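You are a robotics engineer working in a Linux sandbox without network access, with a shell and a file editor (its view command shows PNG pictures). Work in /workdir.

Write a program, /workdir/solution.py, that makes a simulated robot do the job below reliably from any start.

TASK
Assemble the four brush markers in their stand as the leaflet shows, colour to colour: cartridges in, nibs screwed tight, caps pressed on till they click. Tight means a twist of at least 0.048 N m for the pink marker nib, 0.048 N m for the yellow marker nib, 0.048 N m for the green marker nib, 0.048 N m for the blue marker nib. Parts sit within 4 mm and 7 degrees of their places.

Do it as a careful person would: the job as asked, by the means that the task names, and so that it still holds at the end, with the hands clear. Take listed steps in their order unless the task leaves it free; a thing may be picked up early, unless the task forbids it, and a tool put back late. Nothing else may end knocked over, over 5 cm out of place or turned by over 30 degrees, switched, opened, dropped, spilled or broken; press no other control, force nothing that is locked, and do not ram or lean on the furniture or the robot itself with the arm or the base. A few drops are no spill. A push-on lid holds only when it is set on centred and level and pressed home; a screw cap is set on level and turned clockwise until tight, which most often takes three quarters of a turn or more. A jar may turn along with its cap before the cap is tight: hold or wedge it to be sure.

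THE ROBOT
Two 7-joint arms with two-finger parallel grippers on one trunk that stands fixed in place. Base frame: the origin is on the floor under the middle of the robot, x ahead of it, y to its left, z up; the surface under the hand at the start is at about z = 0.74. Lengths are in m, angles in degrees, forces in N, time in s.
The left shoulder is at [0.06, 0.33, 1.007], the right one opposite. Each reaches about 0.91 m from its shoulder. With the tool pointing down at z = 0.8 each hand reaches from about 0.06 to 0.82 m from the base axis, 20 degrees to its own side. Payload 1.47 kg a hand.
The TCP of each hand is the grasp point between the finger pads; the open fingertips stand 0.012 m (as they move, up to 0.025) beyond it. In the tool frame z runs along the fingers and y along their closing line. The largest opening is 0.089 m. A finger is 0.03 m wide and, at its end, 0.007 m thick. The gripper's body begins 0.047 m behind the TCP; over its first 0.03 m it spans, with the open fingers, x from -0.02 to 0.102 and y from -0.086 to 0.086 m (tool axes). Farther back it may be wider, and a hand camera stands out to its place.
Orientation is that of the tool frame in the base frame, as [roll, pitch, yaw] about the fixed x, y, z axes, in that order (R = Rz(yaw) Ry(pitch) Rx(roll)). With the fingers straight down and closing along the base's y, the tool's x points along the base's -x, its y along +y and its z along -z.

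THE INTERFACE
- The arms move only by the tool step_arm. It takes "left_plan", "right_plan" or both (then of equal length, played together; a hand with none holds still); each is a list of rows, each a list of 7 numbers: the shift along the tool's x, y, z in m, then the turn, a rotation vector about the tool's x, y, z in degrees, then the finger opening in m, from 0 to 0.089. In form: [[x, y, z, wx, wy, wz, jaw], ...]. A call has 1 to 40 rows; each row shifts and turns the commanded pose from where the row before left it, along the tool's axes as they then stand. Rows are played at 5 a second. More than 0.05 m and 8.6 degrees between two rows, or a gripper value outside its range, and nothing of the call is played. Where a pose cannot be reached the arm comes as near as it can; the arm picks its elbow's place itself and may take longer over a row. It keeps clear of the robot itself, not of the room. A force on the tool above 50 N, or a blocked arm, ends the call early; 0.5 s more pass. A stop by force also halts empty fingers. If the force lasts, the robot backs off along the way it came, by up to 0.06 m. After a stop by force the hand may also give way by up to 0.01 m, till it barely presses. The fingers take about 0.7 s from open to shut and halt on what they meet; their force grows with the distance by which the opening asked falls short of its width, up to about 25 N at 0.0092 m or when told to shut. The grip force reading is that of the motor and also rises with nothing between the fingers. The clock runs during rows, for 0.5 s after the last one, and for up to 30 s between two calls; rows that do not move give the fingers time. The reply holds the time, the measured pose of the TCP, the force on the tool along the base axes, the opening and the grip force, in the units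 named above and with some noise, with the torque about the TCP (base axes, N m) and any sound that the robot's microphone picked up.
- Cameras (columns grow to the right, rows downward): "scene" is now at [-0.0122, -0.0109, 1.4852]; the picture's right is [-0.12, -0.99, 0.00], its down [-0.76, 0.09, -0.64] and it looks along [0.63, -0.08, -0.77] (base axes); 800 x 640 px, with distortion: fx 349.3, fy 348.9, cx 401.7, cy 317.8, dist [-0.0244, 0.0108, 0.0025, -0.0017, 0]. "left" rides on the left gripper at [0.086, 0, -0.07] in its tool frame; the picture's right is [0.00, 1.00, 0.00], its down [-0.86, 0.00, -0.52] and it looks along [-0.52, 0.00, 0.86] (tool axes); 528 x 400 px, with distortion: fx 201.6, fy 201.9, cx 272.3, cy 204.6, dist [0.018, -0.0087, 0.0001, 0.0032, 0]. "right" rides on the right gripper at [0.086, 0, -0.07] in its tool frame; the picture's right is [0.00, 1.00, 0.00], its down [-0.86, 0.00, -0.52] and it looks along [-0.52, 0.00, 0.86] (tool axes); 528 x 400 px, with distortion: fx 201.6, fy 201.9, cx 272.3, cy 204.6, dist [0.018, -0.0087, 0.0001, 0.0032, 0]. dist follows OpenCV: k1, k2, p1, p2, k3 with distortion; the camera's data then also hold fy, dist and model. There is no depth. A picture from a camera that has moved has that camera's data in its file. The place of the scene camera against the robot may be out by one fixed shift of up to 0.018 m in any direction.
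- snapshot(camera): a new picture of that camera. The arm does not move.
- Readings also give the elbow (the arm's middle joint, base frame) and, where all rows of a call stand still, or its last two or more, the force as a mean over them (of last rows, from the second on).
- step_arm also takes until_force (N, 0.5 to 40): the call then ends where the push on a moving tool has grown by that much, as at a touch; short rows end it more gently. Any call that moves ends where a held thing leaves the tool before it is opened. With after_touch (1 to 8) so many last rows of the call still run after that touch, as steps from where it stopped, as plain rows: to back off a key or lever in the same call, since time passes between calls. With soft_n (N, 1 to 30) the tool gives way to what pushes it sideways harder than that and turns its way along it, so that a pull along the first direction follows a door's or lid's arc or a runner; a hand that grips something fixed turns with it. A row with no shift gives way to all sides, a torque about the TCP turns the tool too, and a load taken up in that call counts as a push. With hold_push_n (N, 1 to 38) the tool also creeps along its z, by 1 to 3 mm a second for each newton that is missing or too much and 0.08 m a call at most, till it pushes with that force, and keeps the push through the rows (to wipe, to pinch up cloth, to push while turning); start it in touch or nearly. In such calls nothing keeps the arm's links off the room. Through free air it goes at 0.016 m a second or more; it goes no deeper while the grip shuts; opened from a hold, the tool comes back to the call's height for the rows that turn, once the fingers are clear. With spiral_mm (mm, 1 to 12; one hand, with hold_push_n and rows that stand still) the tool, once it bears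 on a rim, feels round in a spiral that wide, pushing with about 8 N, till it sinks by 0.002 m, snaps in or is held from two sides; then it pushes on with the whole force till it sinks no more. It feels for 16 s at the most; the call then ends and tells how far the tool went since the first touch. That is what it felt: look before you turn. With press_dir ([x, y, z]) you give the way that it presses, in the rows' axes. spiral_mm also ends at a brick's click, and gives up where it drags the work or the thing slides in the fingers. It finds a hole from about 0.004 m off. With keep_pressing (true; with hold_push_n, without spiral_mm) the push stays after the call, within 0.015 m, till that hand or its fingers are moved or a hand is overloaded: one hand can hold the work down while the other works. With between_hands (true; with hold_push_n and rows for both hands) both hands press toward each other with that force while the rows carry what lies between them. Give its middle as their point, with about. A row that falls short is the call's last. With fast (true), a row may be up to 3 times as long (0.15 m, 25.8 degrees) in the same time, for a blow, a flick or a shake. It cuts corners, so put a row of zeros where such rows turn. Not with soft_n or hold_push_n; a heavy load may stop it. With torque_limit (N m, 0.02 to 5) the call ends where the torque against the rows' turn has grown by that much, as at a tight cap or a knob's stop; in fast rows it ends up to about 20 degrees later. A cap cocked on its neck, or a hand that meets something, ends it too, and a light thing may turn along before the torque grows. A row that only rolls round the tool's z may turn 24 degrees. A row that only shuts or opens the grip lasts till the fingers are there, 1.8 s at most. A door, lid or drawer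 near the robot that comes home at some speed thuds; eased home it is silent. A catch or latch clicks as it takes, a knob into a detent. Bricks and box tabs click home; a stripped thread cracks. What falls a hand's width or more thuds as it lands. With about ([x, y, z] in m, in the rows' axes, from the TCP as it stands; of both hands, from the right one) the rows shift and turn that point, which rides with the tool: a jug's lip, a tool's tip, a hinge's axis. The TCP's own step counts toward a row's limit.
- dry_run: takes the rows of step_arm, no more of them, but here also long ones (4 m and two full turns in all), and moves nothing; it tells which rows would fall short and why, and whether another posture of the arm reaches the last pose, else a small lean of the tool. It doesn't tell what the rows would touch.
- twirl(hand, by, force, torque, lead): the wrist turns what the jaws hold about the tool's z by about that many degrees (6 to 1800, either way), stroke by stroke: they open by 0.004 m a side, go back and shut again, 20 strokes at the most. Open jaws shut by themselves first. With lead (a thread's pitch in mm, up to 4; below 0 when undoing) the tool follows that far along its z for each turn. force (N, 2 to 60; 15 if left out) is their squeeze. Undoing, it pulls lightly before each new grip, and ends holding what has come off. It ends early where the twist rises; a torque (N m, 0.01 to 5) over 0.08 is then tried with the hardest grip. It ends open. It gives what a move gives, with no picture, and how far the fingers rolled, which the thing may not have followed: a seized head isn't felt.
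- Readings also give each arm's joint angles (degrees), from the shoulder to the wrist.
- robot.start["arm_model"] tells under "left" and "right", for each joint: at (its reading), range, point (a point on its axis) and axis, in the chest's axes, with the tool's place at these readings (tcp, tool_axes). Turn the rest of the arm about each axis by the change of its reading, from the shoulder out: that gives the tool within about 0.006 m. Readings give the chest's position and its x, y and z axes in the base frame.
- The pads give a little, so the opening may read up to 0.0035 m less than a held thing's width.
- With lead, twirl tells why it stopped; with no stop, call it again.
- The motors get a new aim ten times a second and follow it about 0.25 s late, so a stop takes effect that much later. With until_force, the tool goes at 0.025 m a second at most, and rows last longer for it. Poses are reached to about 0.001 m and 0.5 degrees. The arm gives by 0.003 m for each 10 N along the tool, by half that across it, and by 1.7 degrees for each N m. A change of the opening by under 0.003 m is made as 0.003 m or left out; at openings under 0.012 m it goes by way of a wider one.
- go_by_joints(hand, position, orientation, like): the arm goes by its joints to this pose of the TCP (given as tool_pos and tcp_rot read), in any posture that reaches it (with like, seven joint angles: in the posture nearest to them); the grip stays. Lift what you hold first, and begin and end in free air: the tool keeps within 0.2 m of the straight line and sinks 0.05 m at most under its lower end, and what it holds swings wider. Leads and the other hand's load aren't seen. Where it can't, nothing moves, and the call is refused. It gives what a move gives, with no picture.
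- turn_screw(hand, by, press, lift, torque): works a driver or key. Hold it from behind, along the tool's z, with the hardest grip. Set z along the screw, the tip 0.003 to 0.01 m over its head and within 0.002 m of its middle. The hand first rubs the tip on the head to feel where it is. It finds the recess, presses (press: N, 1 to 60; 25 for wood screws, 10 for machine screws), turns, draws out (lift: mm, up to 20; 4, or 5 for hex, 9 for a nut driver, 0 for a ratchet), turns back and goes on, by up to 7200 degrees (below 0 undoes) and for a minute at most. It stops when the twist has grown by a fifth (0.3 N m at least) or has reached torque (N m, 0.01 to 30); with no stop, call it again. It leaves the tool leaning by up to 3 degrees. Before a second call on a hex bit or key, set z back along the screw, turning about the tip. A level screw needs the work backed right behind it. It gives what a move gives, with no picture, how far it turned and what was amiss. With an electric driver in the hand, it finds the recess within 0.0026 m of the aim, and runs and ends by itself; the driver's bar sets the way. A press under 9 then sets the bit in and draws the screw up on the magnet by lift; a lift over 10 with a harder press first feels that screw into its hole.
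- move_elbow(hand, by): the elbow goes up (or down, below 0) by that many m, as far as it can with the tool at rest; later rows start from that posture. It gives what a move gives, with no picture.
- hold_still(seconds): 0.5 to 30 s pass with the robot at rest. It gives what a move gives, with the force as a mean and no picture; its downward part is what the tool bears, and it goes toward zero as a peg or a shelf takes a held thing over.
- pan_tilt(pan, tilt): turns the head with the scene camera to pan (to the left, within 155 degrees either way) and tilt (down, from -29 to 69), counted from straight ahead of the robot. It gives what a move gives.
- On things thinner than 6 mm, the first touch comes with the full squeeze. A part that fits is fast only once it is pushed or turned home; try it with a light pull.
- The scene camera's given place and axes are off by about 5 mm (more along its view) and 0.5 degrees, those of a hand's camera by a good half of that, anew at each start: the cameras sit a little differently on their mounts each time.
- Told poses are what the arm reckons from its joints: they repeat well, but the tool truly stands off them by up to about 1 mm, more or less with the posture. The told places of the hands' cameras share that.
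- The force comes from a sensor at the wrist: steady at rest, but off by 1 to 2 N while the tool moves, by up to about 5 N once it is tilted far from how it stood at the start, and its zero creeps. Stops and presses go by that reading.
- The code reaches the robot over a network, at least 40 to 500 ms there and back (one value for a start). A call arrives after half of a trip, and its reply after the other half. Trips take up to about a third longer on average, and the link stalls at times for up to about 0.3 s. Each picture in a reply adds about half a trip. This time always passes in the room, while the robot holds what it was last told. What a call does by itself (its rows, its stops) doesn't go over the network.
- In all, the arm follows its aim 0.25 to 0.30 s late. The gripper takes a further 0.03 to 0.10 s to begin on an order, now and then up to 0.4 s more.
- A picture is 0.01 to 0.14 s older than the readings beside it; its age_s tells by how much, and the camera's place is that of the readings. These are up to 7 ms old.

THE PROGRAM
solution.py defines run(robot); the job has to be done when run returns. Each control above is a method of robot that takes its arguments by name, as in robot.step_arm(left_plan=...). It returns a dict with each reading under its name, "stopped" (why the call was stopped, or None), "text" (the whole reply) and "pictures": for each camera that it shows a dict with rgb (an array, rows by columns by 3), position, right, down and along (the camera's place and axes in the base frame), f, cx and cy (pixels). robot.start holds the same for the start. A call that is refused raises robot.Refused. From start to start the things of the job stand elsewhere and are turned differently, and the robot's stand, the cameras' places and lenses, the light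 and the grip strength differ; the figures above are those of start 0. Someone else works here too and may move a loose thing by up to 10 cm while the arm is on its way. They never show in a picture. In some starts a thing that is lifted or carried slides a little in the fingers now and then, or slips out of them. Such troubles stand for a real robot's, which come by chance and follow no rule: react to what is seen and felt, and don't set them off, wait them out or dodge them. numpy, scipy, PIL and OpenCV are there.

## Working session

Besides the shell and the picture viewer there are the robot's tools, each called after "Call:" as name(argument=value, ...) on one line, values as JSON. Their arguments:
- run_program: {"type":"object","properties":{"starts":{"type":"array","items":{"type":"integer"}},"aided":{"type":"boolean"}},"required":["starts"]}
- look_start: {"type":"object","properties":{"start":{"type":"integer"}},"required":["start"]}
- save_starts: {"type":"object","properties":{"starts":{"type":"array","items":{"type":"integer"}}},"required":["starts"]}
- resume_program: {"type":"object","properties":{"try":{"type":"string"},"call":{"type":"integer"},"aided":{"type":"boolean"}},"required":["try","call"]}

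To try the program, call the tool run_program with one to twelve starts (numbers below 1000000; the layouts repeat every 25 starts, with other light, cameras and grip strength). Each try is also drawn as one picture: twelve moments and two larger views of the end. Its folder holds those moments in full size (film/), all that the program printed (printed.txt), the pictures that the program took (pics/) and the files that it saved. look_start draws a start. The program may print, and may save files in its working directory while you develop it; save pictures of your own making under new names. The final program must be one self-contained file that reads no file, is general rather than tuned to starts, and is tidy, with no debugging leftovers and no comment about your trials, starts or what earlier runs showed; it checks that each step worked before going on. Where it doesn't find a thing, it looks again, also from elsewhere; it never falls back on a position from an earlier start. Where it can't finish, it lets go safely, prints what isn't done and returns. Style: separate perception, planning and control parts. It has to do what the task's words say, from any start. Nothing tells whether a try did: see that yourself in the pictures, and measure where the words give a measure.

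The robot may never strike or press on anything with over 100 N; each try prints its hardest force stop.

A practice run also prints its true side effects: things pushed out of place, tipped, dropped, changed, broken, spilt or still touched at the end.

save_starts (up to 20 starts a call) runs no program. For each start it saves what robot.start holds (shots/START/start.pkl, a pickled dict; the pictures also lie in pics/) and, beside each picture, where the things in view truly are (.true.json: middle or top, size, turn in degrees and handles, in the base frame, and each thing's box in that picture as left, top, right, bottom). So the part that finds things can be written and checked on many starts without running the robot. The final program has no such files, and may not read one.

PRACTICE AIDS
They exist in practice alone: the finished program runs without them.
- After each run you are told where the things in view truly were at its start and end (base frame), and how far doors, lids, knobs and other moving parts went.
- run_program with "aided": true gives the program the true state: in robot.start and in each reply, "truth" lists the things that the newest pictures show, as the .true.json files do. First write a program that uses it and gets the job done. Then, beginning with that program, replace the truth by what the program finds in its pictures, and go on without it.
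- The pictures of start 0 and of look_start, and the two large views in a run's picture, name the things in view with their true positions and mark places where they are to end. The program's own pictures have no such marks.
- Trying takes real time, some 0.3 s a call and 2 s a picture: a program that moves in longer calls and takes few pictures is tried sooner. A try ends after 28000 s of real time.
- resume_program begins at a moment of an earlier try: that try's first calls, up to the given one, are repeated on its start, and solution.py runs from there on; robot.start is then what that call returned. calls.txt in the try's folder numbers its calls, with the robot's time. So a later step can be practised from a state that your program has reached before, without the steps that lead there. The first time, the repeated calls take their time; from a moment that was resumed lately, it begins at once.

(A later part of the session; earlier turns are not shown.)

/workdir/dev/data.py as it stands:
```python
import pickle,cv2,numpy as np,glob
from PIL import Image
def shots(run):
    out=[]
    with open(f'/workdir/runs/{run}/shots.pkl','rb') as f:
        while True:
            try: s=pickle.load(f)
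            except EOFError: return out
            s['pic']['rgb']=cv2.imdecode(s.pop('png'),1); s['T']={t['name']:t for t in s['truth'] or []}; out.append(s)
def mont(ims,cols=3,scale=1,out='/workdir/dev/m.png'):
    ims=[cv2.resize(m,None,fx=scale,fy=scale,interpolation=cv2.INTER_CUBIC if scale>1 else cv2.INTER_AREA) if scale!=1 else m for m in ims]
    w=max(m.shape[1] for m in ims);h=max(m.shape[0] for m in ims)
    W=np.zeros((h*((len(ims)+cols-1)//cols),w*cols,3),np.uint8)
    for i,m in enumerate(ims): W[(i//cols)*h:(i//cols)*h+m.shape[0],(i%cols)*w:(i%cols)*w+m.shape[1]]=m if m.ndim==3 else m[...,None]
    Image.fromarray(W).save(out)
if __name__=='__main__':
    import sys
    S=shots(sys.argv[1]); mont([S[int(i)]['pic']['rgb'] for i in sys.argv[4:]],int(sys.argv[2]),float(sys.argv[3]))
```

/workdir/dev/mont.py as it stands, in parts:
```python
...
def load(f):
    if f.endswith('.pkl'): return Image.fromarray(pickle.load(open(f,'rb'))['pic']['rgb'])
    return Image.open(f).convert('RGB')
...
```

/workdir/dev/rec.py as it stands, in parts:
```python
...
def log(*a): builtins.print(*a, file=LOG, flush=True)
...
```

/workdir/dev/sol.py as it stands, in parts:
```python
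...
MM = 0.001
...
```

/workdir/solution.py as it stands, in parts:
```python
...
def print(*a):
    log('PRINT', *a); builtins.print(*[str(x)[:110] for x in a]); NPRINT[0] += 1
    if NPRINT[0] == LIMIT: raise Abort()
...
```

Call:
run_program(starts=[29,31,35,42,46,36,40,45,28,30,32,34], aided=true)

```text
start 29: the program ran to its end; ended at 1515 s after 1094 calls; force stops 0; side effects: none; picture: runs/023_start29/film.png
truly, at the start (base frame, m): marker stand middle [0.6, 0.019, 0.759], turned -92.0 degrees; pink marker barrel middle [0.658, 0.385, 0.785], turned -90.0 degrees; pink ink cartridge middle [0.543, 0.325, 0.775], turned -90.0 degrees; yellow marker barrel middle [0.658, 0.265, 0.785], turned -90.0 degrees; yellow ink cartridge middle [0.543, 0.385, 0.775], turned -90.0 degrees; green marker barrel middle [0.658, 0.445, 0.785], turned -90.0 degrees; green ink cartridge middle [0.543, 0.265, 0.775], turned -90.0 degrees; blue marker barrel middle [0.658, 0.325, 0.785], turned -90.0 degrees; blue ink cartridge middle [0.543, 0.445, 0.775], turned -90.0 degrees; pink marker nib middle [0.715, -0.236, 0.759], turned 123.0 degrees; pink marker cap middle [0.573, -0.233, 0.759], turned 159.0 degrees; yellow marker nib middle [0.588, -0.356, 0.759], turned 120.0 degrees; yellow marker cap middle [0.496, -0.366, 0.759], turned 167.0 degrees; green marker nib middle [0.711, -0.364, 0.759], turned 27.0 degrees; green marker cap middle [0.608, -0.277, 0.759], turned -67.0 degrees; blue marker nib middle [0.499, -0.23, 0.759], turned -83.0 degrees
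truly, at the end (base frame, m): marker stand middle [0.6, 0.019, 0.759], turned -92.0 degrees; pink marker barrel middle [0.61, 0.115, 0.793], turned -125.0 degrees; yellow marker barrel middle [0.609, 0.051, 0.793], turned -124.0 degrees; green marker barrel middle [0.607, -0.013, 0.793], turned -122.0 degrees; blue marker barrel middle [0.605, -0.077, 0.793], turned -121.0 degrees; pink marker nib middle [0.61, 0.115, 0.858], turned 180.0 degrees; pink marker cap middle [0.61, 0.115, 0.876], turned -160.0 degrees; yellow marker nib middle [0.609, 0.051, 0.858], turned 163.0 degrees; yellow marker cap middle [0.609, 0.051, 0.876], turned 170.0 degrees; green marker nib middle [0.607, -0.013, 0.858], turned 144.0 degrees; green marker cap middle [0.607, -0.013, 0.876], turned 134.0 degrees; blue marker nib middle [0.605, -0.077, 0.858], turned -92.0 degrees; blue marker cap middle [0.605, -0.077, 0.876], turned 26.0 degrees; barrel board middle [0.603, 0.355, 0.75], turned -90.0 degrees
All four markers are assembled.

start 31: the program ran to its end; ended at 863 s after 539 calls; force stops 0; side effects: none; picture: runs/023_start31/film.png
truly, at the start (base frame, m): marker stand middle [0.482, 0.019, 0.759], turned -98.0 degrees; pink marker barrel middle [0.558, 0.385, 0.785], turned -90.0 degrees; pink ink cartridge middle [0.443, 0.325, 0.775], turned -90.0 degrees; yellow marker barrel middle [0.558, 0.265, 0.785], turned -90.0 degrees; yellow ink cartridge middle [0.443, 0.385, 0.775], turned -90.0 degrees; green marker barrel middle [0.558, 0.445, 0.785], turned -90.0 degrees; green ink cartridge middle [0.443, 0.265, 0.775], turned -90.0 degrees; blue marker barrel middle [0.558, 0.325, 0.785], turned -90.0 degrees; blue ink cartridge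 middle [0.443, 0.445, 0.775], turned -90.0 degrees; pink marker nib middle [0.544, -0.066, 0.75], turned -65.0 degrees; pink marker cap middle [0.502, -0.389, 0.759], turned 93.0 degrees; yellow marker nib middle [0.537, -0.315, 0.759], turned 139.0 degrees; yellow marker cap middle [0.408, -0.362, 0.759], turned 77.0 degrees; green marker nib middle [0.624, -0.311, 0.759], turned 88.0 degrees; green marker cap middle [0.453, -0.321, 0.759], turned 120.0 degrees; blue marker nib middle [0.64, -0.27, 0.759], turned 75.0 degrees
truly, at the end (base frame, m): marker stand middle [0.469, 0.059, 0.759], turned -104.0 degrees; pink marker barrel middle [0.5, 0.15, 0.793], turned -122.0 degrees; pink ink cartridge middle [0.5, 0.151, 0.819], turned -134.0 degrees; yellow marker barrel middle [0.485, 0.088, 0.793], turned -115.0 degrees; yellow ink cartridge middle [0.484, 0.088, 0.819], turned -91.0 degrees; green marker barrel middle [0.469, 0.026, 0.793], turned -149.0 degrees; green ink cartridge middle [0.469, 0.025, 0.819], turned -136.0 degrees; blue marker barrel middle [0.454, -0.036, 0.793], turned -160.0 degrees; blue ink cartridge middle [0.454, -0.037, 0.819], turned -34.0 degrees; pink marker nib middle [0.543, -0.064, 0.75], turned -64.0 degrees; pink marker cap middle [0.502, -0.389, 0.759], turned 93.0 degrees; yellow marker nib middle [0.537, -0.315, 0.759], turned 139.0 degrees; yellow marker cap middle [0.408, -0.362, 0.759], turned 77.0 degrees; green marker nib middle [0.624, -0.311, 0.759], turned 88.0 degrees; green marker cap middle [0.453, -0.321, 0.759], turned 120.0 degrees; blue marker nib middle [0.64, -0.27, 0.759], turned 75.0 degrees
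Setback at 'nib set on', pink: the pink nib is no longer where it was.
The pink marker looks 0 steps done, not 2.
The yellow marker looks 0 steps done, not 2.
The green marker looks 0 steps done, not 2.
The blue marker looks 0 steps done, not 2.
Setback at 'barrel in the stand', pink: the pink barrel was not found.
Setback at 'barrel in the stand', yellow: the yellow barrel is no longer where it was.
Not done: pink: barrel in the stand; pink: cartridge in; pink: nib set on; pink: nib screwed tight; pink: cap

start 35: the program ran to its end; ended at 1582 s after 1111 calls; force stops 0; side effects: none; picture: runs/023_start35/film.png
truly, at the start (base frame, m): marker stand middle [0.638, -0.063, 0.759], turned -98.0 degrees; pink marker barrel middle [0.708, 0.285, 0.785], turned -90.0 degrees; pink ink cartridge middle [0.593, 0.225, 0.775], turned -90.0 degrees; yellow marker barrel middle [0.708, 0.165, 0.785], turned -90.0 degrees; yellow ink cartridge middle [0.593, 0.285, 0.775], turned -90.0 degrees; green marker barrel middle [0.708, 0.345, 0.785], turned -90.0 degrees; green ink cartridge middle [0.593, 0.165, 0.775], turned -90.0 degrees; blue marker barrel middle [0.708, 0.225, 0.785], turned -90.0 degrees; blue ink cartridge middle [0.593, 0.345, 0.775], turned -90.0 degrees; pink marker nib middle [0.652, -0.355, 0.759], turned 16.0 degrees; pink marker cap middle [0.788, -0.49, 0.759], turned 121.0 degrees; yellow marker nib middle [0.544, -0.341, 0.759], turned -5.0 degrees; yellow marker cap middle [0.617, -0.535, 0.75], turned -71.0 degrees; green marker nib middle [0.789, -0.328, 0.759], turned 33.0 degrees; green marker cap middle [0.621, -0.297, 0.759], turned 123.0 degrees; blue marker nib middle [0.559, -0.437, 0.759], turned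 -175.0 degrees
truly, at the end (base frame, m): marker stand middle [0.638, -0.063, 0.759], turned -98.0 degrees; pink marker barrel middle [0.659, 0.031, 0.793], turned -113.0 degrees; yellow marker barrel middle [0.65, -0.033, 0.793], turned -121.0 degrees; green marker barrel middle [0.641, -0.097, 0.793], turned -171.0 degrees; blue marker barrel middle [0.632, -0.16, 0.793], turned -110.0 degrees; pink marker nib middle [0.659, 0.031, 0.858], turned -144.0 degrees; pink marker cap middle [0.659, 0.031, 0.876], turned 169.0 degrees; yellow marker nib middle [0.65, -0.033, 0.858], turned 130.0 degrees; yellow marker cap middle [0.65, -0.033, 0.876], turned 161.0 degrees; green marker nib middle [0.641, -0.097, 0.858], turned 104.0 degrees; green marker cap middle [0.641, -0.097, 0.876], turned -112.0 degrees; blue marker nib middle [0.632, -0.16, 0.858], turned -112.0 degrees; blue marker cap middle [0.632, -0.16, 0.876], turned 92.0 degrees
All four markers are assembled.

start 42: the program ran to its end; ended at 1992 s after 1419 calls; force stops 0; side effects: none; picture: runs/023_start42/film.png
truly, at the start (base frame, m): marker stand middle [0.637, -0.031, 0.759], turned -98.0 degrees; pink marker barrel middle [0.708, 0.335, 0.785], turned -90.0 degrees; pink ink cartridge middle [0.593, 0.275, 0.775], turned -90.0 degrees; yellow marker barrel middle [0.708, 0.215, 0.785], turned -90.0 degrees; yellow ink cartridge middle [0.593, 0.335, 0.775], turned -90.0 degrees; green marker barrel middle [0.708, 0.395, 0.785], turned -90.0 degrees; green ink cartridge middle [0.593, 0.215, 0.775], turned -90.0 degrees; blue marker barrel middle [0.708, 0.275, 0.785], turned -90.0 degrees; blue ink cartridge middle [0.593, 0.395, 0.775], turned -90.0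 degrees; pink marker nib middle [0.733, -0.301, 0.759], turned 30.0 degrees; pink marker cap middle [0.642, -0.273, 0.759], turned -1.0 degrees; yellow marker nib middle [0.537, -0.299, 0.759], turned -126.0 degrees; yellow marker cap middle [0.651, -0.343, 0.759], turned 36.0 degrees; green marker nib middle [0.748, -0.513, 0.749], turned -50.0 degrees; green marker cap middle [0.748, -0.351, 0.759], turned -24.0 degrees; blue marker nib middle [0.581, -0.402, 0.759], turned 45.0 degrees
truly, at the end (base frame, m): marker stand middle [0.637, -0.031, 0.759], turned -98.0 degrees; pink marker barrel middle [0.658, 0.063, 0.793], turned -125.0 degrees; yellow marker barrel middle [0.649, 0.0, 0.793], turned -109.0 degrees; green marker barrel middle [0.64, -0.064, 0.793], turned -133.0 degrees; blue marker barrel middle [0.631, -0.128, 0.793], turned -177.0 degrees; pink marker nib middle [0.658, 0.063, 0.858], turned -148.0 degrees; pink marker cap middle [0.658, 0.063, 0.876], turned -80.0 degrees; yellow marker nib middle [0.649, 0.0, 0.858], turned 137.0 degrees; yellow marker cap middle [0.649, 0.0, 0.876], turned -178.0 degrees; green marker nib middle [0.64, -0.064, 0.858], turned -22.0 degrees; green marker cap middle [0.64, -0.064, 0.876], turned -78.0 degrees; blue marker nib middle [0.631, -0.128, 0.858], turned -85.0 degrees; blue marker cap middle [0.631, -0.128, 0.876], turned 98.0 degrees
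Setback at 'nib set on', green: the green nib has slid in the fingers.
Looking again, as the green nib does not go in.
Setback at 'nib set on', green: the green nib does not go in.
All four markers are assembled.

start 46: the program ran to its end; ended at 1693 s after 1153 calls; force stops 0; side effects: none; picture: runs/023_start46/film.png
truly, at the start (base frame, m): marker stand middle [0.544, -0.057, 0.759], turned -89.0 degrees; pink marker barrel middle [0.608, 0.285, 0.785], turned -90.0 degrees; pink ink cartridge middle [0.493, 0.225, 0.775], turned -90.0 degrees; yellow marker barrel middle [0.608, 0.165, 0.785], turned -90.0 degrees; yellow ink cartridge middle [0.493, 0.285, 0.775], turned -90.0 degrees; green marker barrel middle [0.608, 0.345, 0.785], turned -90.0 degrees; green ink cartridge middle [0.493, 0.165, 0.775], turned -90.0 degrees; blue marker barrel middle [0.608, 0.225, 0.785], turned -90.0 degrees; blue ink cartridge middle [0.493, 0.345, 0.775], turned -90.0 degrees; pink marker nib middle [0.559, -0.403, 0.759], turned 85.0 degrees; pink marker cap middle [0.549, -0.358, 0.759], turned -92.0 degrees; yellow marker nib middle [0.441, -0.431, 0.759], turned 32.0 degrees; yellow marker cap middle [0.545, -0.286, 0.759], turned 153.0 degrees; green marker nib middle [0.513, -0.415, 0.759], turned 51.0 degrees; green marker cap middle [0.652, -0.357, 0.759], turned 24.0 degrees; blue marker nib middle [0.494, -0.48, 0.759], turned 71.0 degrees
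truly, at the end (base frame, m): marker stand middle [0.544, -0.057, 0.759], turned -89.0 degrees; pink marker barrel middle [0.55, 0.039, 0.793], turned -125.0 degrees; yellow marker barrel middle [0.552, -0.025, 0.793], turned -119.0 degrees; green marker barrel middle [0.553, -0.089, 0.793], turned -164.0 degrees; blue marker barrel middle [0.555, -0.153, 0.793], turned -161.0 degrees; pink marker nib middle [0.55, 0.039, 0.858], turned 170.0 degrees; pink marker cap middle [0.55, 0.039, 0.876], turned -169.0 degrees; yellow marker nib middle [0.552, -0.025, 0.858], turned 145.0 degrees; yellow marker cap middle [0.552, -0.025, 0.876], turned 158.0 degrees; green marker nib middle [0.553, -0.089, 0.858], turned -106.0 degrees; green marker cap middle [0.553, -0.089, 0.876], turned -169.0 degrees; blue marker nib middle [0.555, -0.153, 0.858], turned -112.0 degrees; blue marker cap middle [0.555, -0.153, 0.876], turned -69.0 degrees; nib board middle [0.543, -0.359, 0.748], turned -92.0 degrees; barrel board middle [0.553, 0.255, 0.75], turned -90.0 degrees
All four markers are assembled.

start 36: the program ran to its end; ended at 2031 s after 1086 calls; force stops 0; side effects: none; picture: runs/023_start36/film.png
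truly, at the start (base frame, m): marker stand middle [0.633, 0.027, 0.759], turned -95.0 degrees; pink marker barrel middle [0.708, 0.385, 0.785], turned -90.0 degrees; pink ink cartridge middle [0.593, 0.325, 0.775], turned -90.0 degrees; yellow marker barrel middle [0.708, 0.265, 0.785], turned -90.0 degrees; yellow ink cartridge middle [0.593, 0.385, 0.775], turned -90.0 degrees; green marker barrel middle [0.708, 0.445, 0.785], turned -90.0 degrees; green ink cartridge middle [0.593, 0.265, 0.775], turned -90.0 degrees; blue marker barrel middle [0.708, 0.325, 0.785], turned -90.0 degrees; blue ink cartridge middle [0.593, 0.445, 0.775], turned -90.0 degrees; pink marker nib middle [0.548, -0.174, 0.759], turned 8.0 degrees; pink marker cap middle [0.648, -0.349, 0.759], turned -17.0 degrees; yellow marker nib middle [0.706, -0.336, 0.759], turned 23.0 degrees; yellow marker cap middle [0.694, -0.215, 0.759], turned 174.0 degrees; green marker nib middle [0.628, -0.252, 0.759], turned -86.0 degrees; green marker cap middle [0.751, -0.273, 0.759], turned 140.0 degrees; blue marker nib middle [0.537, -0.377, 0.759], turned 141.0 degrees
truly, at the end (base frame, m): marker stand middle [0.637, 0.032, 0.759], turned -92.0 degrees; pink marker barrel middle [0.649, 0.127, 0.793], turned -126.0 degrees; yellow marker barrel middle [0.646, 0.064, 0.793], turned -103.0 degrees; green marker barrel middle [0.644, 0.0, 0.793], turned -149.0 degrees; blue marker barrel middle [0.641, -0.064, 0.793], turned -126.0 degrees; pink marker nib middle [0.649, 0.127, 0.858], turned 157.0 degrees; pink marker cap middle [0.649, 0.127, 0.876], turned -148.0 degrees; yellow marker nib middle [0.646, 0.064, 0.858], turned -174.0 degrees; yellow marker cap middle [0.646, 0.064, 0.876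], turned -161.0 degrees; green marker nib middle [0.644, 0.0, 0.858], turned 133.0 degrees; green marker cap middle [0.644, 0.0, 0.876], turned 139.0 degrees; blue marker nib middle [0.641, -0.064, 0.858], turned -80.0 degrees; blue marker cap middle [0.641, -0.064, 0.876], turned 162.0 degrees
Setback at 'nib set on', pink: the pink nib is no longer where it was.
All four markers are assembled.

start 40: the program ran to its end; ended at 1630 s after 1129 calls; force stops 0; side effects: none; picture: runs/023_start40/film.png
truly, at the start (base frame, m): marker stand middle [0.668, -0.005, 0.759], turned -90.0 degrees; pink ink cartridge middle [0.593, 0.275, 0.775], turned -90.0 degrees; yellow marker barrel middle [0.708, 0.215, 0.785], turned -90.0 degrees; yellow ink cartridge middle [0.593, 0.335, 0.775], turned -90.0 degrees; green marker barrel middle [0.708, 0.395, 0.785], turned -90.0 degrees; green ink cartridge middle [0.593, 0.215, 0.775], turned -90.0 degrees; blue marker barrel middle [0.708, 0.275, 0.785], turned -90.0 degrees; blue ink cartridge middle [0.593, 0.395, 0.775], turned -90.0 degrees; pink marker nib middle [0.552, -0.314, 0.759], turned -91.0 degrees; pink marker cap middle [0.562, -0.38, 0.759], turned -136.0 degrees; yellow marker nib middle [0.574, -0.247, 0.759], turned -147.0 degrees; yellow marker cap middle [0.642, -0.392, 0.759], turned 113.0 degrees; green marker nib middle [0.764, -0.236, 0.759], turned -113.0 degrees; green marker cap middle [0.78, -0.393, 0.759], turned -4.0 degrees; blue marker nib middle [0.587, -0.313, 0.759], turned -95.0 degrees; blue marker cap middle [0.689, -0.353, 0.759], turned -145.0 degrees
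truly, at the end (base frame, m): marker stand middle [0.668, -0.005, 0.759], turned -90.0 degrees; pink marker barrel middle [0.676, 0.091, 0.793], turned -117.0 degrees; yellow marker barrel middle [0.676, 0.027, 0.793], turned -123.0 degrees; green marker barrel middle [0.676, -0.037, 0.793], turned -167.0 degrees; blue marker barrel middle [0.676, -0.101, 0.793], turned -151.0 degrees; pink marker nib middle [0.676, 0.091, 0.858], turned 178.0 degrees; pink marker cap middle [0.676, 0.091, 0.876], turned 40.0 degrees; yellow marker nib middle [0.676, 0.027, 0.858], turned 168.0 degrees; yellow marker cap middle [0.676, 0.027, 0.876], turned -139.0 degrees; green marker nib middle [0.676, -0.037, 0.858], turned 170.0 degrees; green marker cap middle [0.676, -0.037, 0.876], turned -110.0 degrees; blue marker nib middle [0.676, -0.101, 0.858], turned 162.0 degrees; blue marker cap middle [0.676, -0.101, 0.876], turned -111.0 degrees
Setback at 'nib set on', pink: the fingers met something beside the pink nib.
All four markers are assembled.

start 45: the program ran to its end; ended at 1995 s after 1420 calls; force stops 0; side effects: none; picture: runs/023_start45/film.png
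truly, at the start (base frame, m): marker stand middle [0.536, -0.03, 0.759], turned -99.0 degrees; pink marker barrel middle [0.608, 0.335, 0.785], turned -90.0 degrees; pink ink cartridge middle [0.493, 0.275, 0.775], turned -90.0 degrees; yellow marker barrel middle [0.608, 0.215, 0.785], turned -90.0 degrees; yellow ink cartridge middle [0.493, 0.335, 0.775], turned -90.0 degrees; green marker barrel middle [0.608, 0.395, 0.785], turned -90.0 degrees; green ink cartridge middle [0.493, 0.215, 0.775], turned -90.0 degrees; blue marker barrel middle [0.608, 0.275, 0.785], turned -90.0 degrees; blue ink cartridge middle [0.493, 0.395, 0.775], turned -90.0 degrees; pink marker nib middle [0.655, -0.411, 0.759], turned 120.0 degrees; pink marker cap middle [0.691, -0.263, 0.759], turned -163.0 degrees; yellow marker nib middle [0.515, -0.271, 0.759], turned 169.0 degrees; yellow marker cap middle [0.665, -0.372, 0.759], turned -107.0 degrees; green marker nib middle [0.557, -0.433, 0.759], turned 44.0 degrees; green marker cap middle [0.476, -0.278, 0.759], turned 155.0 degrees; blue marker nib middle [0.538, -0.23, 0.759], turned -159.0 degrees
truly, at the end (base frame, m): marker stand middle [0.536, -0.03, 0.759], turned -99.0 degrees; pink marker barrel middle [0.558, 0.064, 0.793], turned -127.0 degrees; yellow marker barrel middle [0.548, 0.0, 0.793], turned -118.0 degrees; green marker barrel middle [0.539, -0.063, 0.793], turned -132.0 degrees; blue marker barrel middle [0.53, -0.127, 0.793], turned -153.0 degrees; pink marker nib middle [0.558, 0.064, 0.858], turned 149.0 degrees; pink marker cap middle [0.558, 0.064, 0.876], turned 161.0 degrees; yellow marker nib middle [0.548, 0.0, 0.858], turned 117.0 degrees; yellow marker cap middle [0.548, 0.0, 0.876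], turned 135.0 degrees; green marker nib middle [0.539, -0.063, 0.858], turned 129.0 degrees; green marker cap middle [0.539, -0.063, 0.876], turned -65.0 degrees; blue marker nib middle [0.53, -0.127, 0.858], turned 150.0 degrees; blue marker cap middle [0.53, -0.127, 0.876], turned -33.0 degrees; barrel board middle [0.553, 0.305, 0.75], turned -90.0 degrees; nib board middle [0.553, -0.315, 0.748], turned -90.0 degrees
Looking again, as the blue barrel does not go in.
Setback at 'barrel in the stand', blue: the blue barrel has slid in the fingers.
Setback at 'nib set on', yellow: the fingers met something beside the yellow nib.
All four markers are assembled.

start 28: the program ran to its end; ended at 1738 s after 1134 calls; force stops 0; side effects: none; picture: runs/023_start28/film.png
truly, at the start (base frame, m): marker stand middle [0.618, -0.055, 0.759], turned -90.0 degrees; pink marker barrel middle [0.658, 0.285, 0.785], turned -90.0 degrees; pink ink cartridge middle [0.543, 0.225, 0.775], turned -90.0 degrees; yellow marker barrel middle [0.658, 0.165, 0.785], turned -90.0 degrees; yellow ink cartridge middle [0.543, 0.285, 0.775], turned -90.0 degrees; green marker barrel middle [0.658, 0.345, 0.785], turned -90.0 degrees; green ink cartridge middle [0.543, 0.165, 0.775], turned -90.0 degrees; blue marker barrel middle [0.658, 0.225, 0.785], turned -90.0 degrees; blue ink cartridge middle [0.543, 0.345, 0.775], turned -90.0 degrees; pink marker nib middle [0.737, -0.458, 0.759], turned 137.0 degrees; pink marker cap middle [0.725, -0.377, 0.759], turned 91.0 degrees; yellow marker nib middle [0.615, -0.339, 0.759], turned 170.0 degrees; yellow marker cap middle [0.543, -0.309, 0.759], turned -108.0 degrees; green marker nib middle [0.635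, -0.283, 0.759], turned -114.0 degrees; green marker cap middle [0.525, -0.452, 0.759], turned -13.0 degrees; blue marker nib middle [0.662, -0.471, 0.759], turned 23.0 degrees
truly, at the end (base frame, m): marker stand middle [0.618, -0.055, 0.759], turned -90.0 degrees; pink marker barrel middle [0.626, 0.041, 0.793], turned -124.0 degrees; yellow marker barrel middle [0.626, -0.023, 0.793], turned -109.0 degrees; green marker barrel middle [0.626, -0.087, 0.793], turned -74.0 degrees; blue marker barrel middle [0.626, -0.151, 0.793], turned -151.0 degrees; pink marker nib middle [0.626, 0.041, 0.858], turned 150.0 degrees; pink marker cap middle [0.626, 0.041, 0.876], turned 171.0 degrees; yellow marker nib middle [0.626, -0.023, 0.858], turned 179.0 degrees; yellow marker cap middle [0.626, -0.023, 0.876], turned 22.0 degrees; green marker nib middle [0.626, -0.087, 0.858], turned 167.0 degrees; green marker cap middle [0.626, -0.087, 0.876], turned -54.0 degrees; blue marker nib middle [0.626, -0.151, 0.858], turned 133.0 degrees; blue marker cap middle [0.626, -0.151, 0.876], turned 142.0 degrees; nib board middle [0.616, -0.36, 0.748], turned -90.0 degrees
Setback at 'cartridge in', pink: the pink cartridge slipped out of the fingers.
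All four markers are assembled.

start 30: the program ran to its end; ended at 2034 s after 1206 calls; force stops 0; side effects: none; picture: runs/023_start30/film.png
truly, at the start (base frame, m): marker stand middle [0.509, -0.081, 0.759], turned -89.0 degrees; pink marker barrel middle [0.558, 0.285, 0.785], turned -90.0 degrees; pink ink cartridge middle [0.443, 0.225, 0.775], turned -90.0 degrees; yellow marker barrel middle [0.558, 0.165, 0.785], turned -90.0 degrees; yellow ink cartridge middle [0.443, 0.285, 0.775], turned -90.0 degrees; green marker barrel middle [0.558, 0.345, 0.785], turned -90.0 degrees; green ink cartridge middle [0.443, 0.165, 0.775], turned -90.0 degrees; blue marker barrel middle [0.558, 0.225, 0.785], turned -90.0 degrees; blue ink cartridge middle [0.443, 0.345, 0.775], turned -90.0 degrees; pink marker nib middle [0.593, -0.432, 0.759], turned -156.0 degrees; pink marker cap middle [0.492, -0.303, 0.759], turned 66.0 degrees; yellow marker nib middle [0.617, -0.386, 0.759], turned 161.0 degrees; yellow marker cap middle [0.388, -0.301, 0.759], turned -15.0 degrees; green marker nib middle [0.409, -0.452, 0.759], turned -1.0 degrees; green marker cap middle [0.408, -0.34, 0.759], turned -135.0 degrees; blue marker nib middle [0.636, -0.477, 0.759], turned 146.0 degrees
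truly, at the end (base frame, m): marker stand middle [0.509, -0.081, 0.759], turned -89.0 degrees; pink marker barrel middle [0.514, 0.015, 0.793], turned -126.0 degrees; yellow marker barrel middle [0.516, -0.049, 0.793], turned -134.0 degrees; green marker barrel middle [0.518, -0.113, 0.793], turned -161.0 degrees; blue marker barrel middle [0.519, -0.177, 0.793], turned 140.0 degrees; pink marker nib middle [0.514, 0.015, 0.858], turned 156.0 degrees; pink marker cap middle [0.514, 0.015, 0.876], turned 171.0 degrees; yellow marker nib middle [0.516, -0.049, 0.858], turned 149.0 degrees; yellow marker cap middle [0.516, -0.049, 0.876], turned 177.0 degrees; green marker nib middle [0.518, -0.113, 0.858], turned -103.0 degrees; green marker cap middle [0.518, -0.113, 0.876], turned -105.0 degrees; blue marker nib middle [0.519, -0.177, 0.858], turned -68.0 degrees; blue marker cap middle [0.519, -0.177, 0.876], turned -79.0 degrees; nib board middle [0.503, -0.365, 0.748], turned -90.0 degrees; barrel board middle [0.503, 0.255, 0.75], turned -90.0 degrees
Setback at 'nib screwed tight', pink: the pink nib does not get tight.
All four markers are assembled.

start 32: the program ran to its end; ended at 1645 s after 1098 calls; force stops 0; side effects: none; picture: runs/023_start32/film.png
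truly, at the start (base frame, m): marker stand middle [0.582, -0.122, 0.759], turned -81.0 degrees; pink marker barrel middle [0.658, 0.235, 0.785], turned -90.0 degrees; pink ink cartridge middle [0.543, 0.175, 0.775], turned -90.0 degrees; yellow marker barrel middle [0.658, 0.115, 0.785], turned -90.0 degrees; yellow ink cartridge middle [0.543, 0.235, 0.775], turned -90.0 degrees; green marker barrel middle [0.658, 0.295, 0.785], turned -90.0 degrees; green ink cartridge middle [0.543, 0.115, 0.775], turned -90.0 degrees; blue marker barrel middle [0.658, 0.175, 0.785], turned -90.0 degrees; blue ink cartridge middle [0.543, 0.295, 0.775], turned -90.0 degrees; pink marker nib middle [0.653, -0.478, 0.759], turned 149.0 degrees; pink marker cap middle [0.55, -0.417, 0.759], turned -148.0 degrees; yellow marker nib middle [0.652, -0.367, 0.759], turned 78.0 degrees; yellow marker cap middle [0.656, -0.551, 0.759], turned -130.0 degrees; green marker nib middle [0.59, -0.489, 0.759], turned 106.0 degrees; green marker cap middle [0.641, -0.436, 0.759], turned -119.0 degrees; blue marker nib middle [0.532, -0.359, 0.759], turned -149.0 degrees
truly, at the end (base frame, m): marker stand middle [0.582, -0.122, 0.759], turned -81.0 degrees; pink marker barrel middle [0.575, -0.026, 0.793], turned -127.0 degrees; yellow marker barrel middle [0.585, -0.089, 0.793], turned -119.0 degrees; green marker barrel middle [0.595, -0.152, 0.793], turned -66.0 degrees; blue marker barrel middle [0.605, -0.216, 0.793], turned -144.0 degrees; pink marker nib middle [0.575, -0.026, 0.858], turned 127.0 degrees; pink marker cap middle [0.575, -0.026, 0.876], turned 159.0 degrees; yellow marker nib middle [0.585, -0.089, 0.858], turned 100.0 degrees; yellow marker cap middle [0.585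, -0.089, 0.876], turned 103.0 degrees; green marker nib middle [0.595, -0.152, 0.858], turned -174.0 degrees; green marker cap middle [0.595, -0.152, 0.876], turned 159.0 degrees; blue marker nib middle [0.605, -0.216, 0.858], turned -111.0 degrees; blue marker cap middle [0.605, -0.216, 0.876], turned -85.0 degrees; nib board middle [0.582, -0.423, 0.748], turned -94.0 degrees
All four markers are assembled.

start 34: the program ran to its end; ended at 1666 s after 1099 calls; force stops 0; side effects: none; picture: runs/023_start34/film.png
truly, at the start (base frame, m): marker stand middle [0.518, 0.045, 0.759], turned -90.0 degrees; pink marker barrel middle [0.558, 0.385, 0.785], turned -90.0 degrees; pink ink cartridge middle [0.443, 0.325, 0.775], turned -90.0 degrees; yellow marker barrel middle [0.558, 0.265, 0.785], turned -90.0 degrees; yellow ink cartridge middle [0.443, 0.385, 0.775], turned -90.0 degrees; green marker barrel middle [0.558, 0.445, 0.785], turned -90.0 degrees; green ink cartridge middle [0.443, 0.265, 0.775], turned -90.0 degrees; blue marker barrel middle [0.558, 0.325, 0.785], turned -90.0 degrees; blue ink cartridge middle [0.443, 0.445, 0.775], turned -90.0 degrees; pink marker nib middle [0.635, -0.215, 0.759], turned 80.0 degrees; pink marker cap middle [0.531, -0.348, 0.759], turned -168.0 degrees; yellow marker nib middle [0.46, -0.39, 0.759], turned -140.0 degrees; yellow marker cap middle [0.626, -0.273, 0.759], turned -155.0 degrees; green marker nib middle [0.523, -0.386, 0.759], turned 172.0 degrees; green marker cap middle [0.566, -0.307, 0.759], turned 167.0 degrees; blue marker nib middle [0.552, -0.207, 0.759], turned 42.0 degrees
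truly, at the end (base frame, m): marker stand middle [0.518, 0.045, 0.759], turned -90.0 degrees; pink marker barrel middle [0.526, 0.141, 0.793], turned -123.0 degrees; yellow marker barrel middle [0.526, 0.077, 0.793], turned -114.0 degrees; green marker barrel middle [0.526, 0.013, 0.793], turned -139.0 degrees; blue marker barrel middle [0.526, -0.051, 0.793], turned -170.0 degrees; pink marker nib middle [0.526, 0.141, 0.858], turned -161.0 degrees; pink marker cap middle [0.526, 0.141, 0.876], turned -172.0 degrees; yellow marker nib middle [0.526, 0.077, 0.858], turned 160.0 degrees; yellow marker cap middle [0.526, 0.077, 0.876], turned 168.0 degrees; green marker nib middle [0.526, 0.013, 0.858], turned 169.0 degrees; green marker cap middle [0.526, 0.013, 0.876], turned -116.0 degrees; blue marker nib middle [0.526, -0.051, 0.858], turned -91.0 degrees; blue marker cap middle [0.526, -0.051, 0.876], turned -80.0 degrees; barrel board middle [0.503, 0.355, 0.75], turned -90.0 degrees; nib board middle [0.515, -0.258, 0.748], turned -90.0 degrees
All four markers are assembled.
```

```bash
cd /workdir && cp solution.py dev/good_023.py
f() { sed 's/q \[[^]]*\]//; s/T \[[^]]*\]//' | cut -c1-${1:-150}; }; grep -B9 -A16 "PRINT Setback at 'nib set on'" runs/023_start31/log.txt | grep -v "shot" | f 170
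cat > dev/st.py <<'E'
from rv import *
S=shots(sys.argv[1]); last=None
for i,s in enumerate(S):
    t=[(t['centre'],t['yaw']) for t in s['truth'] or [] if t['name']==sys.argv[2]]
    if t and t!=last: print(i,s['cam'],s['tag'],t[0],s['state']['time_s']); last=t
E
cd dev; python3 st.py 023_start31 "marker stand"; python3 st.py 023_start36 "marker stand"
```

```text
> pick  right <pink nib [543.7 -65.3 749.9] tilt 89.7 az -154 err [-0.3  0.7 -0.1]>
  #371  548.4 st r n1 [ 541.  -148.9  875.1]  F [-0.1, 0.2, 0.2]  w 0.0266   
  #372  550.0 go r n0 [ 540.4 -128.6  847.5]  F [0.0, -0.1, 0.0]  w 0.0266 dq 0  
  #373  551.6 go r n0 [542.9 -98.  831.1]  F [-0.1, 0.0, 0.4]  w 0.0266 dq 1  
  #374  553.2 go r n0 [551.1 -61.7 839.6]  F [-0.2, 0.1, 0.5]  w 0.0266 dq 0  
  #375  556.0 st r n10f [550.3 -62.3 789.6]  F [0.2, 0.3, 0.6]  w 0.0266   
  #376  557.2 st r n2 [550.  -61.9 789.8]  F [0.2, 0.0, 0.3]  w 0.0266   
= measure_again None 0.0s
PRINT Setback at 'nib set on', pink: the pink nib is no longer where it was.
> withdraw 
  #378  559.6 st r n6 [550.5 -62.6 930.1]  F [0.1, -0.2, -0.1]  w 0.0266   
  #379  562.1 go r n0 [ 553.  -236.3  948.5]  F [0.2, -0.1, 0.1]  w 0.0266 dq 2  
  #380  563.7 go r n0 [ 501.6 -380.3  978.2]  F [1.1, -0.5, -0.1]  w 0.0266 dq 2  
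  #381  565.4 go r n0 [ 417.4 -475.5 1007.8]  F [0.3, -0.2, 0.2]  w 0.0266 dq 2  
  #382  567.0 go r n0 [ 330.1 -519.8 1029.8]  F [0.2, -0.1, 0.0]  w 0.0266 dq 2  
> survey 
  #383  568.3 pa r n0 [ 330.3 -519.7 1029.9]  F [0.3, -0.2, 0.3]  w 0.0266   
> inspect 
  #385  572.9 go l n0 [ 400.   464.8 1073.5]  F [-0.3, -0.1, -0.5]  w 0.0888 dq 0  
  #386  574.6 go l n0 [ 493.2  354.9 1049. ]  F [0.4, -0.2, -0.4]  w 0.0888 dq 1  
  #387  576.4 go l n0 [558.7 216.4 967.8]  F [0.4, 0.1, -0.3]  w 0.0888 dq 1  
  #388  578.2 go l n0 [584.7  81.8 886.8]  F [1.9, 0.9, -0.7]  w 0.0888 dq 0  
  #389  579.3 st l n2 [584.6  81.9 886.5]  F [1.9, 1.2, -0.8]  w 0.0888   
0 scene survey ([0.482, 0.019, 0.759], -98.0) 17.5
57 right look_for ([0.469, 0.059, 0.759], -104.0) 618.6
0 scene survey ([0.633, 0.027, 0.759], -95.0) 20.8
101 right take_aim ([0.637, 0.032, 0.759], -92.0) 1827.7
```

```bash
cd /workdir && f() { sed 's/T \[[^]]*\]//' | cut -c1-${1:-150}; }; awk '/PRINT Setback at .nib set on/{p=1} p' runs/023_start31/log.txt | sed -n '14,42p' | grep -v "shot\|steps_seen\|PRINT The" | f 175; echo; n=$(grep -n "shot 101 " runs/023_start36/log.txt | cut -d: -f1);  sed -n "$((n-8)),$((n))p" runs/023_start36/log.txt | f 150; cat > dev/t2.py <<'E'
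from rv import *
S=shots('023_start36')
for i in range(92,103):
    s=S[i]; print(i,s['tag'],[(t['centre'],t['yaw']) for t in s['truth'] if t['name']=='marker stand'],end=';')
S=shots('023_start31'); print()
ims=[]
for i in range(50,58):
    s=S[i]; print(i,s['cam'],s['tag'],[(t['centre'],t['yaw']) for t in s['truth'] if t['name']=='marker stand'],(s['stand'][0][:3,3]/MM).round())
E
cd dev; python3 t2.py
```

```text
  #387  576.4 go l n0 [558.7 216.4 967.8] q [  8  20  -4  91  19  86 -92] F [0.4, 0.1, -0.3]  w 0.0888 dq 1  
  #388  578.2 go l n0 [584.7  81.8 886.8] q [   5   44    7   74   38   89 -128] F [1.9, 0.9, -0.7]  w 0.0888 dq 0  
  #389  579.3 st l n2 [584.6  81.9 886.5] q [   5   44    7   74   38   89 -128] F [1.9, 1.2, -0.8]  w 0.0888   
  #391  581.8 st l n3 [523.  129.5 885.5] q [   1   31    6   96   37   85 -136] F [2.0, 1.2, -0.5]  w 0.0888   
  #392  583.0 st l n2 [523.  129.5 885.4] q [   1   31    6   96   37   85 -136] F [1.9, 1.2, -0.5]  w 0.0888   
= measure_stand <stand [482.75  19.85 778.  ] 82.4 [0.482, 0.019, 0.759]> 0.0s
> add_part  barrel in the stand pink
> look_for  barrel pink [451.6 128.3 790.5]  0
  #394  585.7 go l n0 [606.   36.1 932.2] q [  11   24    4  105   67   55 -134] F [3.4, 2.3, -1.7]  w 0.0888 dq 2  
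  #395  587.3 go l n0 [637.7  50.9 955.1] q [  23   16   -1  114   98   26 -132] F [3.6, 2.5, -2.4]  w 0.0888 dq 1  
  #396  588.9 go l n0 [565.7 120.3 918.8] q [  38    8   -9  124  129   -3 -130] F [2.7, 1.7, -2.2]  w 0.0888 dq 3  
  #397  590.4 go l n0 [379.5 171.4 873.2] q [  38    0    0  134  159  -32 -128] F [0.1, 0.0, -1.3]  w 0.0888 dq 10  
  #398  591.6 st l n2 [379.5 171.1 873.2] q [  38    0    0  133  160  -33 -129] F [0.6, 0.5, -1.0]  w 0.0888   
  #400  593.3 st l n3 [376.1  91.2 873.4] q [  44    9    6  123  155  -38 -114] F [0.6, -0.1, -0.4]  w 0.0888   
  #401  594.5 st l n2 [376.1  91.1 873.1] q [  44    9    6  123  155  -38 -114] F [0.4, 0.1, -0.9]  w 0.0888   
= note_parts [<pink cap [467.  120.3 753.9] tilt 90.2 az -99 err [-35.  509.3  -5.1]>, <yellow barrel [494.7  49.1 791.6] tilt 0.0 az 66 err [ 0.7  0.1 -1.4]>] 10.0s
> look_for  barrel pink [554.7 -62.  752.5] False 0

  #961 1816.2 st r n3 [ 693.4 -212.6  848.2] q [12 49 -4 63  5 76 10] F [0.1, 0.4, -0.3]  w 0.0192   
> take_aim  right cap set on
  #962 1818.2 go r n0 [ 702.9 -138.5  874.7] q [18 34 -2 90  3 41  8] F [0.1, 0.2, 0.2]  w 0.0192 dq 2  
  #963 1820.1 go r n0 [660.2 -81.9 925. ] q [ 26  19  -3 117   3   7   6] F [0.1, 0.1, 0.1]  w 0.0192 dq 2  
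  #964 1822.1 go r n0 [671.1  -1.6 928. ] q [ 31  30  -2 117   6 -27   1] F [0.1, 0.3, 0.3]  w 0.0192 dq 1  
  #965 1824.4 go r n0 [627.   48.4 941.7] q [ -3  58  54 116   9 -65 -46] F [0.3, 0.1, 0.3]  w 0.0192 dq 55  
  #966 1826.3 st r n4 [515.   63.1 941.1] q [  2  55  58 130  16 -82 -46] F [-0.2, 0.3, 0.6]  w 0.0192   
  #967 1827.7 st r n2 [515.4  63.1 940.9] q [  2  55  58 130  16 -82 -46] F [0.1, 0.1, 0.4]  w 0.0192   
   shot 101 right take_aim
92 inspect [([0.633, 0.027, 0.759], -95.0)];93 look_for [([0.633, 0.027, 0.759], -95.0)];94 look_for [([0.633, 0.027, 0.759], -95.0)];95 pick [([0.633, 0.027, 0.759], -95.0)];96 take_aim [([0.633, 0.027, 0.759], -95.0)];97 take_aim [([0.633, 0.027, 0.759], -95.0)];98 look_for [([0.633, 0.027, 0.759], -95.0)];99 look_for [([0.633, 0.027, 0.759], -95.0)];100 pick [([0.633, 0.027, 0.759], -95.0)];101 take_aim [([0.637, 0.032, 0.759], -92.0)];102 take_aim [([0.637, 0.032, 0.759], -92.0)];
50 right look_for [([0.482, 0.019, 0.759], -98.0)] [482.  19. 778.]
51 right pick [([0.482, 0.019, 0.759], -98.0)] [482.  19. 778.]
52 scene survey [([0.482, 0.019, 0.759], -98.0)] [482.  19. 778.]
53 left inspect [([0.482, 0.019, 0.759], -98.0)] [481.  13. 778.]
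54 left inspect [([0.482, 0.019, 0.759], -98.0)] [481.  13. 778.]
55 left look_for [([0.482, 0.019, 0.759], -98.0)] [483.  20. 778.]
56 left look_for [([0.482, 0.019, 0.759], -98.0)] [483.  20. 778.]
57 right look_for [([0.469, 0.059, 0.759], -104.0)] [483.  20. 778.]
```

```bash
cd /workdir && cat > dev/dq.py <<'E'
import sys,re,glob
for p in sorted(sum([glob.glob(f'/workdir/runs/{a}*/log.txt') for a in sys.argv[1:]],[])):
    prev={}; n=0
    for l in open(p):
        m=re.match(r'\s+#(\d+)\s+\S+ (\w\w) (\w) .*?\[(.*?)\] q \[(.*?)\]',l)
        if m:
            d=re.search(r'dq (\d+)',l)
            if d and int(d.group(1))>16: print(p[14:-8],m.group(1),m.group(3),'dq',d.group(1),' '.join(prev.get(m.group(3),'').split()),'->',' '.join(m.group(5).split()),'@',' '.join(x.split('.')[0] for x in m.group(4).split()))
            prev[m.group(3)]=m.group(5)
        if 'REFUSED' in l: print(p[14:-8],l.strip()[:150])
E
python3 dev/dq.py 022 023 | head -40; cat runs/02[23]*/log.txt | grep -c " go "; python3 -c "
import pickle;s=pickle.load(open('runs/023_start36/start.pkl','rb'));print(s['arm_model']['right']['range'])"
```

```text
022_start12 1143 r dq 56 39 24 -4 118 55 -31 -24 -> 12 59 49 102 44 -93 -48 @ 614 -46 953
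022_start14 REFUSED go_by_joints go_by_joints was refused: it found no way there; nothing moved
022_start14 1033 r dq 50 38 15 5 130 29 -28 8 -> 24 55 44 107 32 -78 -44 @ 551 119 947
022_start23 993 r dq 24 -7 32 39 117 17 -27 -35 -> 1 62 54 104 10 -60 -50 @ 663 79 944
022_start24 1005 r dq 23 25 31 13 109 67 -34 -49 -> 41 48 16 101 65 -78 -34 @ 593 -12 948
022_start24 REFUSED go_by_joints go_by_joints was refused: it found no way there; nothing moved
022_start24 REFUSED go_by_joints go_by_joints was refused: it found no way there; nothing moved
023_start29 916 r dq 53 36 18 1 131 15 -30 -20 -> 9 57 50 112 15 -68 -45 @ 594 104 944
023_start30 REFUSED go_by_joints go_by_joints was refused: it found no way there; nothing moved
023_start30 575 r dq 20 -23 -5 41 134 92 37 -96 -> -15 -1 50 132 103 6 -86 @ 529 -56 961
023_start32 923 r dq 40 55 24 -6 125 76 -54 -56 -> 30 49 33 109 59 -90 -35 @ 557 -23 947
023_start34 969 r dq 24 47 26 2 121 59 -40 -35 -> 53 47 17 104 66 -80 -33 @ 507 77 953
023_start36 921 r dq 27 18 33 17 115 21 -30 -48 -> 33 52 23 97 34 -62 -33 @ 632 115 947
023_start36 965 r dq 55 31 30 -2 117 6 -27 1 -> -3 58 54 116 9 -65 -46 @ 627 48 941
023_start40 959 r dq 35 20 24 11 123 16 -28 -35 -> 4 58 49 105 11 -59 -45 @ 661 79 948
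023_start40 1002 r dq 53 22 22 -2 126 -10 -29 24 -> -9 56 53 115 5 -60 -44 @ 661 15 954
023_start42 1249 r dq 46 28 25 4 115 19 -23 -30 -> 12 54 42 107 22 -69 -41 @ 640 55 944
023_start42 1294 r dq 30 23 29 10 120 34 -36 -43 -> 30 48 24 104 49 -74 -35 @ 630 -1 954
023_start46 906 r dq 20 8 -2 12 145 -110 15 125 -> -9 -2 -4 140 -134 -21 109 @ 459 -303 876
023_start46 935 r dq 91 32 23 15 121 72 -36 -45 -> 116 84 -79 104 160 -14 -71 @ 531 38 947
023_start46 REFUSED go_by_joints go_by_joints was refused: it found no way there; nothing moved
023_start46 981 r dq 18 65 4 -44 121 66 12 -38 -> 67 -1 -40 125 82 -2 -53 @ 615 -132 1047
023_start46 REFUSED go_by_joints go_by_joints was refused: it found no way there; nothing moved
023_start46 986 r dq 61 82 11 -31 124 92 -53 -52 -> 113 74 -68 110 128 -25 -41 @ 532 -21 956
4390
[[-175.0, 175.0], [-116.0, 118.0], [-175.0, 175.0], [-3.0, 181.0], [-175.0, 175.0], [-95.0, 178.0], [-175.0, 175.0]]
```

```bash
cd /workdir && cat > dev/t2.py <<'E'
import re,glob,numpy as np
Q=[];B=[]
for p in glob.glob('/workdir/runs/0[12]*/log.txt'):
    for l in open(p):
        m=re.match(r'\s+#(\d+)\s+\S+ (\w\w) (\w) .*?\[(.*?)\] q \[(.*?)\]',l)
        if m: Q.append([int(x) for x in m.group(5).split()]+[m.group(3)=='l'])
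Q=np.array(Q); print(len(Q))
for lo in range(-180,180,10):
    k=(Q[:,6]>=lo)&(Q[:,6]<lo+10)
    print(f"{lo}:{Q[k,5].min() if k.any() else None}/{Q[k,5].max() if k.any() else None}",end=' ')
E
python3 dev/t2.py; grep -B3 -A3 REFUSED runs/023_start30/log.txt | cut -c1-110
```

```text
24230
-180:None/None -170:39/84 -160:-77/102 -150:-81/110 -140:-74/113 -130:-74/110 -120:-75/101 -110:-72/100 -100:-67/95 -90:-72/91 -80:-71/95 -70:-66/94 -60:-80/93 -50:-93/88 -40:-90/98 -30:-85/87 -20:-83/88 -10:-78/94 0:-67/94 10:-72/80 20:-76/88 30:-67/105 40:-76/89 50:-71/83 60:-69/104 70:-66/84 80:-66/97 90:-70/95 100:-68/105 110:-45/94 120:-69/103 130:-69/114 140:-69/108 150:-53/114 160:3/56 170:None/None > take_aim  right nib set on
  #455  707.0 go r n0 [ 612.9 -275.2  946.8] q [ -18    2   24  130    2   18 -125] F [-0.3, 0.0, 0.5] T [0.0,
  #456  708.7 go r n0 [ 563.6 -214.9 1070.5] q [ 12 -19   3 142  33   7 -95] F [-0.2, 0.2, 0.3] T [-0.04, 0.01
   REFUSED go_by_joints go_by_joints was refused: it found no way there; nothing moved
  #458  710.4 go r n0 [ 608.3 -154.5 1058.3] q [ 24  -4   3 134  48 -12 -79] F [-0.1, 0.1, 0.2] T [-0.02, 0.01
  #459  711.8 go r n0 [ 615.1 -105.4 1019. ] q [ 40  10  -1 127  64 -31 -63] F [0.2, -0.3, 0.5] T [0.02, 0.06,
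  #460  713.5 go r n0 [497.5 -41.9 931.8] q [ 68  40  -6 111  95 -69 -31] F [1.0, -0.4, 0.5] T [0.06, 0.1, 0.0
```

```bash
cd /workdir && cat > dev/t2.py <<'E'
import re,glob,numpy as np
Q=[]
for p in glob.glob('/workdir/runs/0[12]*/log.txt'):
    for l in open(p):
        m=re.match(r'\s+#(\d+)\s+\S+ (\w\w) (\w) .*?\[(.*?)\] q \[(.*?)\]',l)
        d=re.search(r'dq (\d+)',l)
        if m and m.group(2)=='go' and d: Q.append([int(x) for x in m.group(5).split()]+[m.group(3)=='l',int(d.group(1)),int(m.group(1)),float(m.group(4).split()[2])])
Q=np.array(Q).astype(int); k=(Q[:,5]<-50)&(np.abs(Q[:,6])<42)
X=Q[k]; X=X[np.argsort(np.abs(X[:,4]))]
print(len(X)); print('q2,q4,q5,q6,q7,dq,call,z:',' | '.join(' '.join(map(str,x[[1,3,4,5,6,8,9,10]])) for x in X[:48]))
E
python3 dev/t2.py
```

```text
192
q2,q4,q5,q6,q7,dq,call,z: 32 144 6 -60 -3 0 357 853 | 43 110 17 -55 -6 0 1157 957 | 32 144 22 -62 -10 1 404 853 | 33 144 22 -63 -11 1 211 853 | 54 107 22 -69 -41 46 1249 944 | 46 114 23 -55 -6 0 398 889 | 33 143 24 -63 -12 1 1130 853 | 36 143 25 -66 -19 1 1250 854 | 36 143 25 -66 -20 2 1244 853 | 36 143 25 -65 -19 2 615 853 | 36 143 26 -66 -20 2 1046 853 | 47 110 28 -52 -8 0 395 889 | 52 97 34 -62 -33 27 921 947 | 37 131 41 -52 -6 0 425 854 | 36 132 41 -52 -6 1 237 853 | 25 126 44 -51 -28 1 1312 975 | 32 144 46 -59 -2 1 346 853 | 32 144 46 -59 -2 0 382 853 | 32 144 46 -59 -2 1 184 853 | 44 114 48 -63 -14 1 928 932 | 48 104 49 -74 -35 30 1294 954 | 34 137 49 -56 -5 0 197 853 | 35 136 49 -56 -6 1 360 853 | 35 136 49 -57 -7 1 875 853 | 35 136 50 -56 -6 1 699 852 | 45 113 51 -57 -15 1 397 889 | 24 128 52 -55 -21 0 1025 993 | 35 118 54 -56 -34 1 1286 929 | 49 109 59 -90 -35 40 923 947 | 32 143 60 -59 -3 1 354 853 | 39 126 62 -52 -13 0 391 853 | 35 114 62 -56 -28 1 1056 963 | 38 127 62 -53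 -12 1 194 853 | 38 126 62 -52 -13 1 205 853 | 38 127 63 -53 -13 1 359 853 | 48 101 65 -78 -34 23 1005 948 | 47 104 66 -80 -33 24 969 953 | 37 129 70 -55 -13 1 235 854 | 37 129 70 -56 -13 2 925 853 | 37 129 70 -56 -13 1 405 854 | 34 118 70 -52 -22 0 1108 927 | 14 137 70 -64 -39 1 381 1044 | 41 117 71 -70 -19 0 1109 941 | 38 128 71 -56 -14 2 193 854 | 37 129 71 -56 -14 2 190 853 | 38 127 72 -56 -15 2 270 853 | 38 128 72 -55 -14 1 300 853 | 34 143 73 -74 -9 1 457 853
```

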